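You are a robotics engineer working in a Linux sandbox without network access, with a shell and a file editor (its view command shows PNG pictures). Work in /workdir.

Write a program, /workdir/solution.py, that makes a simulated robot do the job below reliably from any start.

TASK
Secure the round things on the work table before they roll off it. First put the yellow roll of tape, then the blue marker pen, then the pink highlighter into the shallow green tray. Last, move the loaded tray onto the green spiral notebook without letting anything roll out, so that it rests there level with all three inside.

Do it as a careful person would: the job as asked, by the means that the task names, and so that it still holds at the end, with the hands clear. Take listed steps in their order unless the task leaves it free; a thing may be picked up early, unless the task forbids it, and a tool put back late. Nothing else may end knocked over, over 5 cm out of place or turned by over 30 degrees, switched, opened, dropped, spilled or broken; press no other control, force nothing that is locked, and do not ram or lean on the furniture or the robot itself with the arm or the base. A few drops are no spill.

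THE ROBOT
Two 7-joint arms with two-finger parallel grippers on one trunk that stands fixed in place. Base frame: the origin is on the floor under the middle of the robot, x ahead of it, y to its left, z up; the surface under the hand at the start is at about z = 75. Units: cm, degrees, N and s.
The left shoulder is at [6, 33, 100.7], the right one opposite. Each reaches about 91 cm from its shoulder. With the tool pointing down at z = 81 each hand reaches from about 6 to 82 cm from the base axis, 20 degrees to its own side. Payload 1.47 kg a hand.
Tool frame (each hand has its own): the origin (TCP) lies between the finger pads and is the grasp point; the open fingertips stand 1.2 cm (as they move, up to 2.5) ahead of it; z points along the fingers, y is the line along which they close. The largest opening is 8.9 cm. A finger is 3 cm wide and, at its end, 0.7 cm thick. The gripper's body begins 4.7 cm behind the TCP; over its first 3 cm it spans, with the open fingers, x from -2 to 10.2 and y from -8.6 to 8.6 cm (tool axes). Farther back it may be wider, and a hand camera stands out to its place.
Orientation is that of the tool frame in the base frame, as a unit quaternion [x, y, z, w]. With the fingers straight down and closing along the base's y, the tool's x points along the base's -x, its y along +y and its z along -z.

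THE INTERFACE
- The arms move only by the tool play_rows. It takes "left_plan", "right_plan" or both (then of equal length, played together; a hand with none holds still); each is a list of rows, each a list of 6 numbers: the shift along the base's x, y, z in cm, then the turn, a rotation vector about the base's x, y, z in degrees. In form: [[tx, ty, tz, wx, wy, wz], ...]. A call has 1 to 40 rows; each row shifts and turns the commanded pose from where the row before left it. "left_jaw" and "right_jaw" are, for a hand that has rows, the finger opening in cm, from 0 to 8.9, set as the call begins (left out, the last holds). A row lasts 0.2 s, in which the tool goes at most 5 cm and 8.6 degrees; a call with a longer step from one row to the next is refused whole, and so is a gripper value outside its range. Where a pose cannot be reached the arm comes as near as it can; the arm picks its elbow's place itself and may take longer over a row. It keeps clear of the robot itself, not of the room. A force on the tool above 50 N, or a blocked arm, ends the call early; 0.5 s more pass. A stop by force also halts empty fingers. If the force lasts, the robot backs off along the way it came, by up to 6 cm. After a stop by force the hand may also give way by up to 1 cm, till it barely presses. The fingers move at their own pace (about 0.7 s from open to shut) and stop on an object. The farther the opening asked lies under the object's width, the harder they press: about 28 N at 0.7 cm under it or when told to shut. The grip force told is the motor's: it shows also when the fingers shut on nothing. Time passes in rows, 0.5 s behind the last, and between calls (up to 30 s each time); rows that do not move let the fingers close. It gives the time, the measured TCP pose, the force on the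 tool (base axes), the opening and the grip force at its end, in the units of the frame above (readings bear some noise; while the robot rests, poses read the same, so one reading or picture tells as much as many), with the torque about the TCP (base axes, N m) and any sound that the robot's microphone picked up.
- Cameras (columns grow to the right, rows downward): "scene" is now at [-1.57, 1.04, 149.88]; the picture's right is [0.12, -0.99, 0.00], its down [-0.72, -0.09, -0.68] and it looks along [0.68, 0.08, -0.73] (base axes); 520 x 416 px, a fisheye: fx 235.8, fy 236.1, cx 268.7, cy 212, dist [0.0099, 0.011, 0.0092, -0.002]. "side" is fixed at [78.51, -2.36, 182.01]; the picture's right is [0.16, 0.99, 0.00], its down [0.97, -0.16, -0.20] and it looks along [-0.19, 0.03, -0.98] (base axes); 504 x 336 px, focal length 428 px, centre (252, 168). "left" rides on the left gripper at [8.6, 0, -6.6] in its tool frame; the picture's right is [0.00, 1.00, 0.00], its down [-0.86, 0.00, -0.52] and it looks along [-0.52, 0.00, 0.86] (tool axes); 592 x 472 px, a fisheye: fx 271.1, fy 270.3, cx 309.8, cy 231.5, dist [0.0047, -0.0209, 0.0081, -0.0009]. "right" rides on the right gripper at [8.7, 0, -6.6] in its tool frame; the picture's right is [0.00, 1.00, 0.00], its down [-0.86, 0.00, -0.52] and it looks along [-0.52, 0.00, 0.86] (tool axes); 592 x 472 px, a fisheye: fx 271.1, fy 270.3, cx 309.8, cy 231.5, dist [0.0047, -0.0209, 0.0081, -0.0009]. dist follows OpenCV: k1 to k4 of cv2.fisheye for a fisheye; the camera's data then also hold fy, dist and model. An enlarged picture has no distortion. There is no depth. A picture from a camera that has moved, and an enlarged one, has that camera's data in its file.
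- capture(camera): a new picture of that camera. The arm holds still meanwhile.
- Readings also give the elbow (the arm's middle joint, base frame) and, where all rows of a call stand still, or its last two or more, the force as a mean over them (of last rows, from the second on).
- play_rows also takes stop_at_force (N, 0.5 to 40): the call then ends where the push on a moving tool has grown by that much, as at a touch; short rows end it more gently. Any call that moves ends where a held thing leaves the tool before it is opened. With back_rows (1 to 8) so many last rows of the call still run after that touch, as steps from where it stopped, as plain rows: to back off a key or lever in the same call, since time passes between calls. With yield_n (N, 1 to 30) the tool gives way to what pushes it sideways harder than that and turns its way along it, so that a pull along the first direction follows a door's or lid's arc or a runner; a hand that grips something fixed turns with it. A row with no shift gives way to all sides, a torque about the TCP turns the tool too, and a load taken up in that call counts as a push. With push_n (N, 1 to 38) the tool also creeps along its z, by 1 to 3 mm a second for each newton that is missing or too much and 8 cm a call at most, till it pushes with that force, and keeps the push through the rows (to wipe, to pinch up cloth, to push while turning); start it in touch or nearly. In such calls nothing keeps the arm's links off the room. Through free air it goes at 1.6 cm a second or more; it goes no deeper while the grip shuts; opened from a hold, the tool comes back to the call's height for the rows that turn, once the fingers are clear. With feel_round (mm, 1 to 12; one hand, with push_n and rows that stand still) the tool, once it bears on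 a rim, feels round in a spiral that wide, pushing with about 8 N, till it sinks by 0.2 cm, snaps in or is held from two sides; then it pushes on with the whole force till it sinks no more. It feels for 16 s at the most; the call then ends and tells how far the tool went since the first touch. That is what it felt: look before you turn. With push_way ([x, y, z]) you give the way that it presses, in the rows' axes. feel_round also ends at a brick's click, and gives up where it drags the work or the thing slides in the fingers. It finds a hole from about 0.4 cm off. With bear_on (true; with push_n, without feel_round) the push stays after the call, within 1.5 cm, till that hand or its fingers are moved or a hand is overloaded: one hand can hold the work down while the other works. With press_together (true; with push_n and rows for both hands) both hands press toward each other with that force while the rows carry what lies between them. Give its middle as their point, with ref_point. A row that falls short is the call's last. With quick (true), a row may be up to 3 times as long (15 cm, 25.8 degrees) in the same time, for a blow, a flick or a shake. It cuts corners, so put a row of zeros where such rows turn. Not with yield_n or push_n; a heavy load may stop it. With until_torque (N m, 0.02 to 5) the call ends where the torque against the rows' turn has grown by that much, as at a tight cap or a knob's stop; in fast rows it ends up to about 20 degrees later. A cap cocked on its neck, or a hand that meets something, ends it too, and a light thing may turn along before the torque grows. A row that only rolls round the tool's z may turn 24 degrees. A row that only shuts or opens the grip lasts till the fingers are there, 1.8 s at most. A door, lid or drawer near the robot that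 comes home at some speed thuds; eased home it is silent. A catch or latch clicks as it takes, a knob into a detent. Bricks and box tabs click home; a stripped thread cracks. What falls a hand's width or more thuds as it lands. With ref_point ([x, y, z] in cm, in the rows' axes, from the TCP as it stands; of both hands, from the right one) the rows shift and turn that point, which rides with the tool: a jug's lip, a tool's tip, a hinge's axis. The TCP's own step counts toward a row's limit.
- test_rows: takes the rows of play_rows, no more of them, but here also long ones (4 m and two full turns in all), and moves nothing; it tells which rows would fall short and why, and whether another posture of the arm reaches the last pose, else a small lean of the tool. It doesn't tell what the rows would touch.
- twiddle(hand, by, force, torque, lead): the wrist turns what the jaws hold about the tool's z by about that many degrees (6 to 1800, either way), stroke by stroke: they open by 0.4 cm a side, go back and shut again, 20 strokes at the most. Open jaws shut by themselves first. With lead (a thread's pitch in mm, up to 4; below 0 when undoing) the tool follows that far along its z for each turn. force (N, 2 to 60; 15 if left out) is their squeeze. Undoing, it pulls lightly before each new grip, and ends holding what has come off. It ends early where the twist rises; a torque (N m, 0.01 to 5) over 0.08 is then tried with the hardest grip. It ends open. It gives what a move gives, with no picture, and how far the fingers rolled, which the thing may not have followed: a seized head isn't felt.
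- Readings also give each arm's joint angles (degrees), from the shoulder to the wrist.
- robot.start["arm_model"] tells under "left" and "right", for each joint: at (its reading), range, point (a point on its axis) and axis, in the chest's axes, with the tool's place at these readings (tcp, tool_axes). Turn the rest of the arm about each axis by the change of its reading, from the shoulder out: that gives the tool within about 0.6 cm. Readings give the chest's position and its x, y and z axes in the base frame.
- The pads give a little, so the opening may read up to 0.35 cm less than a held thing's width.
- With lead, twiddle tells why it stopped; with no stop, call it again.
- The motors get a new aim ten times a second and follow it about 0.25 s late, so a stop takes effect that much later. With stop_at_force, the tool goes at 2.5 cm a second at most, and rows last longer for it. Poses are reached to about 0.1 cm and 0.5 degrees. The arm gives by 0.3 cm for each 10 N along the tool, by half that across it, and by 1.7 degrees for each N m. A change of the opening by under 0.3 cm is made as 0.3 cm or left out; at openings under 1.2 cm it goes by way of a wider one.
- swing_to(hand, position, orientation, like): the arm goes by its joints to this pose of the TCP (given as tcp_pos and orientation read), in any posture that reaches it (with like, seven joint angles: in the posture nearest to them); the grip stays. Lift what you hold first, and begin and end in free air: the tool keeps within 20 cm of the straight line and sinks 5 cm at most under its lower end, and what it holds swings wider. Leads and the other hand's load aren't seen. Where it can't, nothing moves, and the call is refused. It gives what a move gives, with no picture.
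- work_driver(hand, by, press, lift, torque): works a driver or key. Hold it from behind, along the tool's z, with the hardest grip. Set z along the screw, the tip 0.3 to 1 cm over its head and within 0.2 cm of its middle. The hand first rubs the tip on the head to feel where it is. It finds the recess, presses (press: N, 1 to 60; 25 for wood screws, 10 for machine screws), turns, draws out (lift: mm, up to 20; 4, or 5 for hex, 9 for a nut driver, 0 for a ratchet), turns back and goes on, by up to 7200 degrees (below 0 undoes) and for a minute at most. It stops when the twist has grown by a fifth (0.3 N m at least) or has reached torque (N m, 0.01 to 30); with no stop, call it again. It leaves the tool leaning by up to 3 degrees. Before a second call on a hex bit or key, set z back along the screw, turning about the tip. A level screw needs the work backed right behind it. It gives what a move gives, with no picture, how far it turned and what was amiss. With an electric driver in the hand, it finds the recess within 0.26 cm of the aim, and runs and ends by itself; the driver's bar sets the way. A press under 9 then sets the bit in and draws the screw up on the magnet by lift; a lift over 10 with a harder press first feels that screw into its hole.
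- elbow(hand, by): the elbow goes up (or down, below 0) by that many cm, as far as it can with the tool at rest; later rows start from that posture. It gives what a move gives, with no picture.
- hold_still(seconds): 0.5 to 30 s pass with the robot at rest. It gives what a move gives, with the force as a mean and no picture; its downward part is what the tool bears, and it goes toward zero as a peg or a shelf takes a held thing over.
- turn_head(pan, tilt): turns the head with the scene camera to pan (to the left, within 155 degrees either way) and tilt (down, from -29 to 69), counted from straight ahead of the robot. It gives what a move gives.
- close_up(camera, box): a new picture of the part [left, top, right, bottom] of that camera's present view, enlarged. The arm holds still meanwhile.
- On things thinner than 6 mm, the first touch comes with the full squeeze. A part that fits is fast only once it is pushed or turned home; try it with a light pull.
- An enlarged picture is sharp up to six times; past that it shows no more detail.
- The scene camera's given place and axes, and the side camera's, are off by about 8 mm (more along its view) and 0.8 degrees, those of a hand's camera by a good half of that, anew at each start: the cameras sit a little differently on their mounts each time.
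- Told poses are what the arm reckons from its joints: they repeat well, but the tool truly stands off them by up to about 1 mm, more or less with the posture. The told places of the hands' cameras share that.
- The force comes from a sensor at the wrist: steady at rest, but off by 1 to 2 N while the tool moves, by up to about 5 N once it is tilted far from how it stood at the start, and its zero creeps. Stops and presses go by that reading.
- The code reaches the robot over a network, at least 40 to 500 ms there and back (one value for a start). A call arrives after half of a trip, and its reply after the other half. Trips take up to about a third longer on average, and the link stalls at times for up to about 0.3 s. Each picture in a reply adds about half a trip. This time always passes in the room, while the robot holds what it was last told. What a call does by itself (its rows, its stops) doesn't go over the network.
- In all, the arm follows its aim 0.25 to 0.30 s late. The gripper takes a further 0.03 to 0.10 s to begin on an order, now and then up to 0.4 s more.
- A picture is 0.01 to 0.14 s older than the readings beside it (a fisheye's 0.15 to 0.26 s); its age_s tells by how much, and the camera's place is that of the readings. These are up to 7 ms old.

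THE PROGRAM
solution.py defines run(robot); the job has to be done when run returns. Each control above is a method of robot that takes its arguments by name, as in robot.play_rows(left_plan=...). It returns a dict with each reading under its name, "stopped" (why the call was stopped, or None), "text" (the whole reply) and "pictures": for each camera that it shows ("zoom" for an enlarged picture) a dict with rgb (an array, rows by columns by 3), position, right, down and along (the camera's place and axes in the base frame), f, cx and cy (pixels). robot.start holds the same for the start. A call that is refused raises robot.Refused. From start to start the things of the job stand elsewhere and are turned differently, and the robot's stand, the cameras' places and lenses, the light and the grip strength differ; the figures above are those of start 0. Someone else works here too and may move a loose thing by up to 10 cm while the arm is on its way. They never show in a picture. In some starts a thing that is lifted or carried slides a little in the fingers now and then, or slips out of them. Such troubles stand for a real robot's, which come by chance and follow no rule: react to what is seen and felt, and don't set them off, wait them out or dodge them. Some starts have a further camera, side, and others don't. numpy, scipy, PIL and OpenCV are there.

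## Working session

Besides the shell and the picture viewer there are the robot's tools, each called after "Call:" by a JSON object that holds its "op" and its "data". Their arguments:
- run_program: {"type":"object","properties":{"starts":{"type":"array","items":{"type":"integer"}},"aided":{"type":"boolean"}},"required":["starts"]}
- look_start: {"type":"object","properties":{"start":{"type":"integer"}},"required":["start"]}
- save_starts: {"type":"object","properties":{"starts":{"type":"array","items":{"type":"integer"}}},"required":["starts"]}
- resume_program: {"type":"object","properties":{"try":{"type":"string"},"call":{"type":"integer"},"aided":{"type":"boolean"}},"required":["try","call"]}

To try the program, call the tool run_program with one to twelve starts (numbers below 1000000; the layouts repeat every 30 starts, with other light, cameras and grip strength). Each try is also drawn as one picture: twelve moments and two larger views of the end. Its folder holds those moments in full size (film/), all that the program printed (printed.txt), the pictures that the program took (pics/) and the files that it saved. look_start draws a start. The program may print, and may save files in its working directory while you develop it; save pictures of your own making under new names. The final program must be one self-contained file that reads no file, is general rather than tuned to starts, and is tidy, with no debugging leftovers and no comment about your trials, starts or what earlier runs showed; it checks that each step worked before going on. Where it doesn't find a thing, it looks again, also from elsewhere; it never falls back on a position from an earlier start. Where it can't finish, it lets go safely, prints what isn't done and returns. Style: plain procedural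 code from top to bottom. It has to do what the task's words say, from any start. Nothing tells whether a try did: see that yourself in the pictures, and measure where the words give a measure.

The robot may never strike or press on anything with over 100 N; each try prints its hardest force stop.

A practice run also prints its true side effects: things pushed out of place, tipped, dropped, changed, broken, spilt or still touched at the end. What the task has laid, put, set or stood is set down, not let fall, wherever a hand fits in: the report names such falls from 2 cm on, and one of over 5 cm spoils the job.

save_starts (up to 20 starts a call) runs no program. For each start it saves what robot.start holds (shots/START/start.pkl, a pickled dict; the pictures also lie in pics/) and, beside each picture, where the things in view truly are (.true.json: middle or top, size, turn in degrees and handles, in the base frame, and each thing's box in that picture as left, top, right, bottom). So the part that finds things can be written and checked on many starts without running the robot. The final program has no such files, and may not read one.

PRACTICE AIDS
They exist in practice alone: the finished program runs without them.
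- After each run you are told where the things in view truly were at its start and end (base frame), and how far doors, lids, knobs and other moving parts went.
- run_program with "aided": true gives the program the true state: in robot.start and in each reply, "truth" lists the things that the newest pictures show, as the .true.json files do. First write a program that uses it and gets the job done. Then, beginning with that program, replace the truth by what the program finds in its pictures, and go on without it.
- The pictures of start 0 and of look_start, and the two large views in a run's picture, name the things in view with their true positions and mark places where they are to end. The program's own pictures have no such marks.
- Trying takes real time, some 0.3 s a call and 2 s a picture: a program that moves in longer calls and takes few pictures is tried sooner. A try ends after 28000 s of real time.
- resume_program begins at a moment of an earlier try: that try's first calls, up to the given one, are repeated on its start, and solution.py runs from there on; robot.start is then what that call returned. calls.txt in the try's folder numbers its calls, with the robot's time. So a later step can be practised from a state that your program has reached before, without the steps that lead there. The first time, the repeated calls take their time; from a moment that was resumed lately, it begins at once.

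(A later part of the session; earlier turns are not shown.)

View /workdir/v/cloths.png

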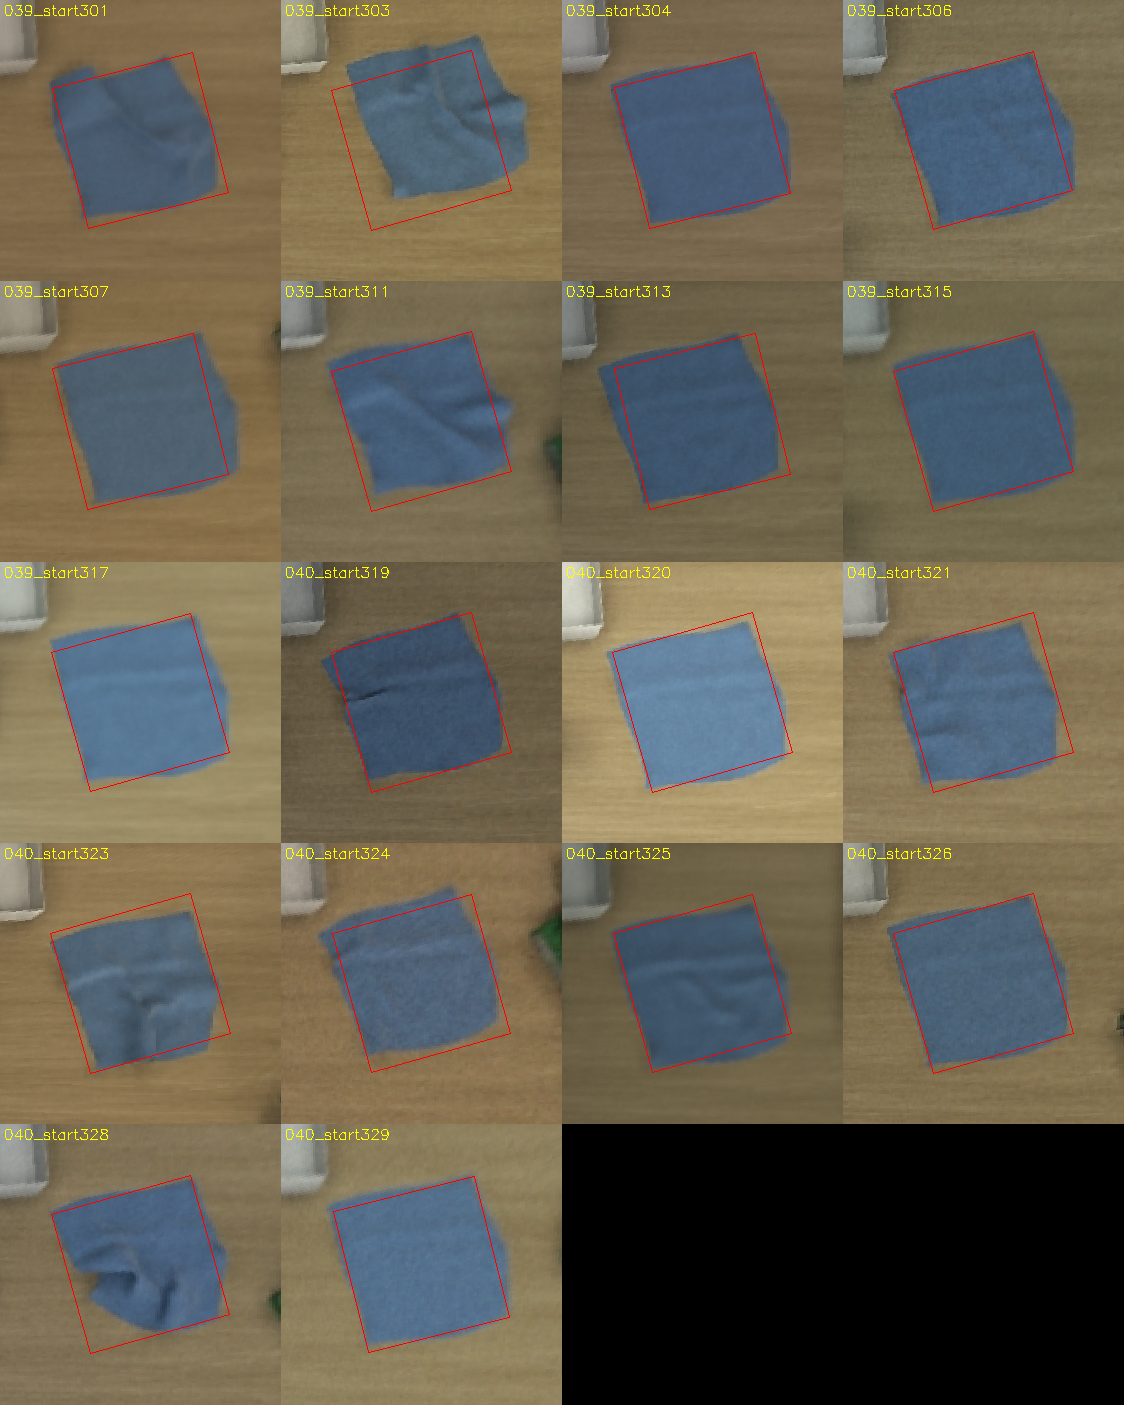

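View /workdir/runs/040_start323/film.png

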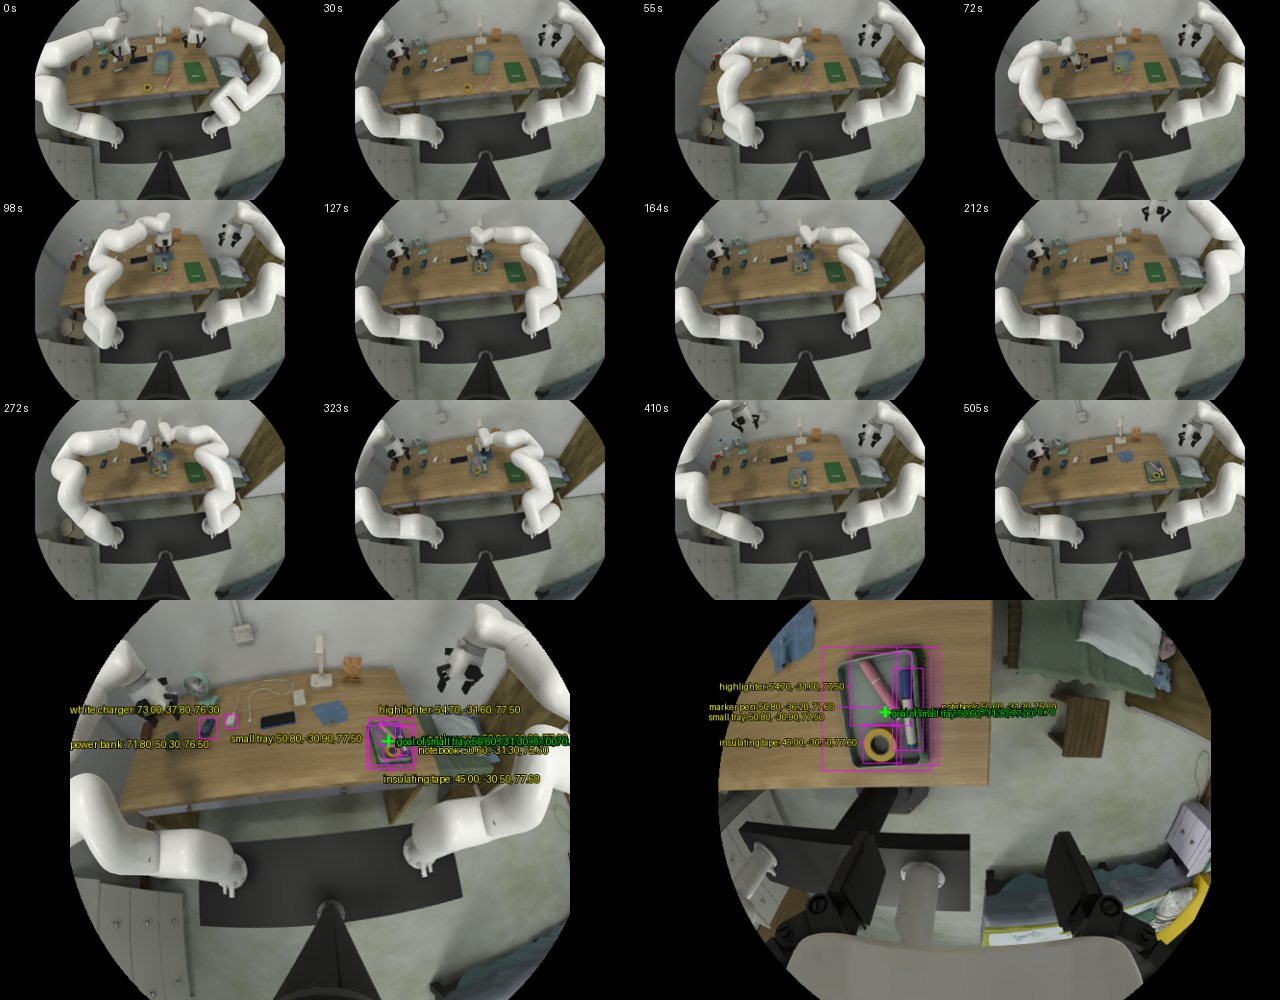

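```bash
cd /workdir && sed -n 84,250p runs/040_start323/calls.txt | awk '{printf "%s:%s:%s ", $1,$2,substr($4,1,4)}'; echo; ls runs/040_start323/pics | grep png | tr '\n' ' '; sed -n '/^def grip_width/,/^def item_plans/p' main.py | head -150
```

```text
84:146.8:capt 85:154.2:play 86:156.9:play 87:157.0:capt 88:161.7:test 89:163.9:play 90:168.9:play 91:170.7:play 92:170.8:test 93:175.4:play 94:175.5:capt 95:177.2:play 96:182.0:play 97:183.2:play 98:184.9:play 99:187.2:play 100:188.9:play 101:190.3:play 102:192.1:play 103:193.8:play 104:195.4:play 105:197.2:play 106:198.9:play 107:202.5:play 108:205.1:play 109:205.2:capt 110:205.3:capt 111:212.3:play 112:214.9:play 113:215.0:capt 114:218.6:play 115:221.0:play 116:221.1:capt 117:221.4:capt 118:228.7:play 119:231.3:play 120:231.4:capt 121:236.3:test 122:238.6:play 123:243.6:play 124:245.4:play 125:245.5:test 126:249.2:play 127:249.2:capt 128:250.9:play 129:255.7:play 130:257.1:play 131:259.9:play 132:261.9:play 133:263.8:play 134:265.4:play 135:266.9:play 136:268.7:play 137:270.5:play 138:272.2:play 139:274.0:play 140:275.6:play 141:278.3:play 142:281.0:play 143:281.1:capt 144:281.2:capt 145:288.8:play 146:291.4:play 147:291.5:capt 148:295.0:play 149:298.2:play 150:298.3:capt 151:298.5:capt 152:306.3:play 153:308.9:play 154:309.0:capt 155:313.9:test 156:316.2:play 157:321.0:play 158:322.8:play 159:322.9:test 160:326.7:play 161:326.8:capt 162:328.4:play 163:332.9:play 164:334.2:play 165:336.0:play 166:338.0:play 167:342.6:play 168:343.7:hold 169:345.2:play 170:346.4:play 171:350.8:play 172:352.8:play 173:354.6:play 174:356.3:play 175:359.3:play 176:360.9:play 177:362.6:play 178:364.2:play 179:366.8:play 180:366.9:capt 181:370.6:play 182:370.7:capt 183:373.7:play 184:373.8:capt 185:374.9:test 186:377.3:play 187:377.4:capt 188:379.1:play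 189:383.9:play 190:385.1:play 191:386.8:play 192:388.8:play 193:390.7:play 194:392.4:play 195:393.8:play 196:395.6:play 197:398.6:play 198:401.9:play 199:402.0:capt 200:402.1:capt 201:409.5:play 202:412.5:play 203:412.6:capt 204:417.9:play 205:420.1:play 206:420.2:capt 207:422.9:play 208:423.0:capt 209:424.1:test 210:426.7:play 211:426.8:capt 212:428.4:play 213:433.0:play 214:434.2:play 215:435.8:play 216:437.9:play 217:440.1:play 218:441.8:play 219:443.2:play 220:444.8:play 221:447.6:play 222:450.9:play 223:450.9:capt 224:451.1:capt 225:458.4:play 226:461.1:play 227:461.2:capt 228:464.2:play 229:464.2:capt 230:466.6:play 231:466.6:capt 232:467.6:test 233:469.6:play 234:469.7:capt 235:471.4:play 236:476.1:play 237:477.3:play 238:479.2:play 239:481.2:play 240:485.2:play 241:487.8:play 242:487.9:capt 243:491.5:play 244:493.6:play 245:495.2:play 246:496.8:play 247:500.2:play 248:501.8:play 249:501.9:capt 250:505.4:play 
000_left.png 000_right.png 000_scene.png 000_side.png 005_left.png 007_left.png 010_right.png 012_right.png 013_left.png 014_right.png 018_right.png 022_left.png 026_left.png 036_left.png 046_left.png 049_left.png 052_left.png 063_left.png 073_left.png 077_right.png 081_right.png 091_right.png 100_right.png 104_left.png 105_right.png 109_right.png 118_left.png 135_left.png 136_right.png 140_right.png 143_left.png 144_right.png 148_right.png 156_left.png 174_left.png 175_right.png 179_right.png 182_left.png 183_right.png 187_right.png 195_left.png 216_right.png 218_right.png 220_right.png 223_right.png 236_left.png 237_right.png 241_left.png 244_right.png 246_right.png 249_right.png 262_left.png 263_right.png 267_right.png 269_right.png 271_right.png 274_right.png 283_left.png 290_right.png def grip_width(name):
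    return TRAY_WALL if name == "tray" else 2 * SHAPE[name][1]


def grip_pose(name, grip, tilt):
    """The hand's pose for a grip that is given in the thing's own frame."""
    floor = level(name, world[name]) + (TRAY_FLOOR if name == "tray" else 0)
    return tool_poses(compose(world[name], grip), floor + TIP_GAP, tilt, 0, grip_width(name))


def grip_options(name, points=np.empty((0, 2))):
    """All the grips on a thing, each with its best opening and its cost among these obstacle points."""
    if name == "tape":
        along, yaw = grid([-1.2, 0, 1.2], np.arange(0, 360, 10)).T
        grips = np.c_[along * np.cos(np.radians(yaw)), along * np.sin(np.radians(yaw)), yaw]
    else:
        sides = [0] if name in ITEMS else np.array([-1, 1]) * (SHAPE["tray"][1] - TRAY_WALL / 2)
        reach = 4 if name in ITEMS else 7
        grips = grid(np.arange(-reach, reach + 1), sides, [0, 180])
        along = grips[:, 0]
    spares = np.array([1.8, 1.2, 0.8] if name in ITEMS else [1.4, 1.0, 0.7])
    costs = np.array([crowding(name, compose(world[name], grips), grip_width(name) + spare, points)
                      + 0.6 * (1.8 - spare) for spare in spares])
    return grips, grip_width(name) + spares[costs.argmin(0)], costs.min(0) + 0.1 * np.abs(along) + 0.03 * along ** 2


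def take(robot, hand, name, grip, tilt, opening):
    """Take a last look from just above, feel down to what the thing lies on, grip it and lift it."""
    width = grip_width(name)
    move(robot, hand, grip_pose(name, grip, tilt) + CARRY * UP, jaw=opening)
    may_lean = level(name, world[name]) > TABLE  # which would mislead so close a look
    if not may_lean and track(name, look(robot, hand)) > 2:
        raise Trouble(f"the {name} has moved")
    pose = grip_pose(name, grip, tilt)
    move(robot, hand, pose + 3.2 * UP)
    back_off = TIP_GAP + (tip_ahead(width) - tip_ahead(opening)) * np.cos(np.radians(tilt))
    if lower(robot, hand, pose[2] - back_off) > (1.3 if may_lean else 0.9):
        bumps.append(tip_spot(hand))
        raise Trouble(f"the fingers met something above the {name}")
    move(robot, hand, hand_pose(hand) + back_off * UP)
    reached = set_jaw(robot, hand, max(width - 0.9, 0))
    if not max(width - 0.55, 0.2) < reached < width + 0.5:
        set_jaw(robot, hand, opening)
        raise Trouble(f"the fingers did not close on the {name}")
    home = hand_pose(hand)
    held.update(drop=home[2] - level(name, world[name]), hand=hand, name=name, home=home,
                least_width=max(width - 0.65, 0.2), offset=relative(world[name], tip_spot(hand)))
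    move(robot, hand, home + (CARRY if name in ITEMS else 3.3) * UP, step=1.2 if name in ITEMS else 0.8)


def release(robot):
    hand, name = held["hand"], held["name"]
    set_pose(name, compose(tip_spot(hand), held["offset"]))
    held.clear()
    set_jaw(robot, hand, grip_width(name) + 0.9)
    rise(robot, hand)


def set_down(robot, pose):
    """Lower what is held to a pose by touch, and let go of it there."""
    hand, name = held["hand"], held["name"]
    early = lower(robot, hand, pose[2])
    if early > 1.4 and name in ITEMS:
        raise Trouble(f"the {name} came down on top of something")
    if early < -1:
        raise Trouble(f"the {name} found nothing to rest on")
    release(robot)


def let_go(robot):
    """After a mishap: put what is still held back where it came from, and lift both hands."""
    if held and not slipped():
        hand, home = held["hand"], held["home"]
        try:
            move(robot, hand, hand_pose(hand) + (home[2] + 3.3 - hand_pose(hand)[2]) * UP, step=1)
            move(robot, hand, home + 3.3 * UP, step=1.6, turn=4)
        except (Trouble, robot.Refused) as trouble:
            print(f"Setting down the {held['name']} on the spot: {trouble}.")
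        if not slipped():
            lower(robot, hand, home[2])
    if held:
        fallen.add(held["name"])
        release(robot)
    for hand in HANDS:
        try:
            rise(robot, hand)
        except Trouble:
            park(robot, OTHER[hand])
            rise(robot, hand)


# ---------------------------------------------------------------- an item into the tray

def slots():
    """The mirror image of the packing that suits what is in the tray, else the one handiest for the tape."""
    packings = [{name: compose(world["tray"], np.array(slot) * [a, b, a * b]) for name, slot in SLOTS.items()}
                for a, b in itertools.product((-1, 1), (-1, 1))]
    loaded = [name for name in ITEMS if stowed(name) and name != held.get("name")]
    return min(packings, key=lambda packing: 0.01 * apart(packing["tape"], shoulder("left"))
               + sum(apart(packing[name], world[name]) for name in loaded))


def tray_places(name, offset):
    """Spots for the fingertips that put an item held at this offset into the tray, with their costs."""
    turns = np.arange(-90, 90, 15 if name == "tape" else 5)
    poses = compose(world["tray"], grid(np.arange(-6.3, 6.4, 0.3), np.arange(-5.1, 5.2, 0.3), turns))
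    poses = poses[distance(to_base(outline(name), poses[:, None]), world["tray"], TRAY_INSIDE).max(1) < -0.1]
    poses = np.r_[poses, poses + [0, 0, 180]]
    spots = compose(poses, relative(np.zeros(3), offset))
    body = to_base(outline(name), poses[:, None])
    points = np.concatenate([body, to_base(finger_outline(grip_width(name) + 0.3), spots[:, None])], 1)
    room, room_later, packing = -distance(points, world["tray"], TRAY_INSIDE).max(1), 1.0, slots()
    for other in ITEMS:
        if other != name and in_tray(other):
            room = np.minimum(room, distance(points, world[other], SHAPE[other]).min(1))
        elif other != name:
            room_later = np.minimum(room_later, distance(body, packing[other], SHAPE[other]).min(1))
    astray = apart(poses, packing[name]) + (name != "tape") * np.abs(wrap(poses[:, 2] - packing[name][2], 180)) / 10
    costs = np.where(room > 0, 3 * np.maximum(0.7 - room, 0) + 0.5 * (1 - room_later) + 0.15 * astray, np.inf)
    best = costs.argsort()[:3000]
    return spots[best], costs[best]


def table_places(name, offset, hand, views):
    """Spots on the bare table, handy for the other hand, for an item that this one cannot take to the tray."""
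    points = obstacles(views, np.array([55, 0]), 40, 1.0, [name])
    centres = grid(np.arange(40, 72, 2), np.arange(-30, 31, 2))
    room = np.minimum(apart(centres[:, None], points).min(1), distance(centres, world["tray"], SHAPE["tray"]))
    costs = 2 * np.maximum(SHAPE[name][0] + 3 - room, 0) + 0.05 * apart(centres, shoulder(OTHER[hand]))
    poses = np.concatenate([with_last(centres, yaw) for yaw in (0, 180)])
    return compose(poses, relative(np.zeros(3), offset)), np.tile(costs, 2)


def placings(hand, name, places, floor, tilt):
    """The best hand pose for each lean of the wrist and each way round, as (cost, pose), cheapest first."""
    spots, costs = places
    options = []
    for roll in (0,) if name == "tape" else (0, -10, 10, -20, 20):
        poses = unwind(hand, tool_poses(spots, floor + TIP_GAP, tilt, roll, grip_width(name)))
        total = costs + strain(hand, poses)
        if held:
            total += 0.02 * apart(poses, hand_pose(hand)) + np.abs(poses[:, 3:] - hand_pose(hand)[3:]) @ [1e-3, 0, 3e-3]
        same_way = np.abs(wrap(poses[:, 3] - poses[total.argmin(), 3])) < 90
        for half in (same_way, ~same_way):
            if np.isfinite(total[half]).any():
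                options.append((total[half].min(), poses[half][total[half].argmin()]))
    return sorted(options, key=lambda option: option[0])


def item_plans(name, hands, points, places, floor):
```

```bash
cd /workdir && python3 -c "
from PIL import Image, ImageDraw
ns=['118_left','140_right','156_left','179_right','223_right','244_right','249_right','269_right','274_right']
ims=[Image.open('runs/040_start323/pics/%s.png'%n).convert('RGB').resize((414,330)) for n in ns]
o=Image.new('RGB',(414*3,330*3))
for i,im in enumerate(ims):
    ImageDraw.Draw(im).text((4,4),ns[i],fill=(255,255,0)); o.paste(im,((i%3)*414,(i//3)*330))
o.save('v/s323.png')
"
```

```text
(no output)
```

View /workdir/v/s323.png

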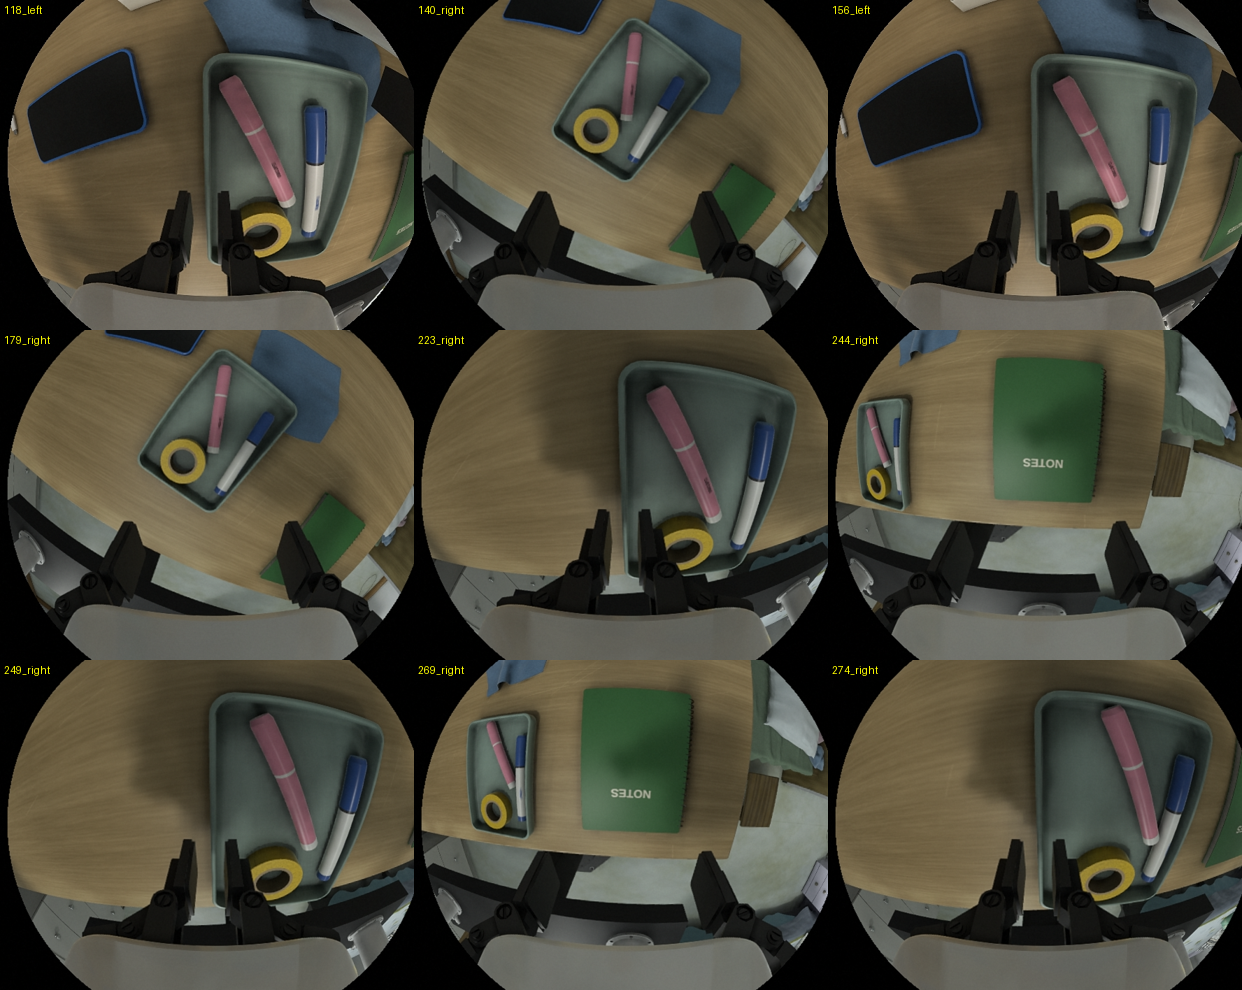

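```bash
cd /workdir && for r in runs/038_* runs/039_* runs/040_*; do cmp -s solution.py $r/solution.py || echo differs $r; done; grep -nE "open\(|truth|imread|imwrite|pickle|json|np\.save|np\.load|TODO|debug" solution.py; grep -n "^import\|^from" solution.py; grep -h "slipped" runs/03[89]_*/printed.txt runs/040_*/printed.txt | sort | uniq -c; grep -l "slipped" runs/03[89]_*/printed.txt runs/040_*/printed.txt | wc -l; grep -l "^Done" runs/03[89]_*/printed.txt runs/040_*/printed.txt | wc -l
```

```text
7:import itertools
9:import cv2
10:import numpy as np
11:from scipy.optimize import minimize
12:from scipy.spatial import KDTree
13:from scipy.spatial.transform import Rotation
      4 Looking again: the highlighter slipped out of the fingers.
      8 Looking again: the tray slipped out of the fingers.
      1 Setting down the tape on the spot: the tape slipped out of the fingers.
7
30
```

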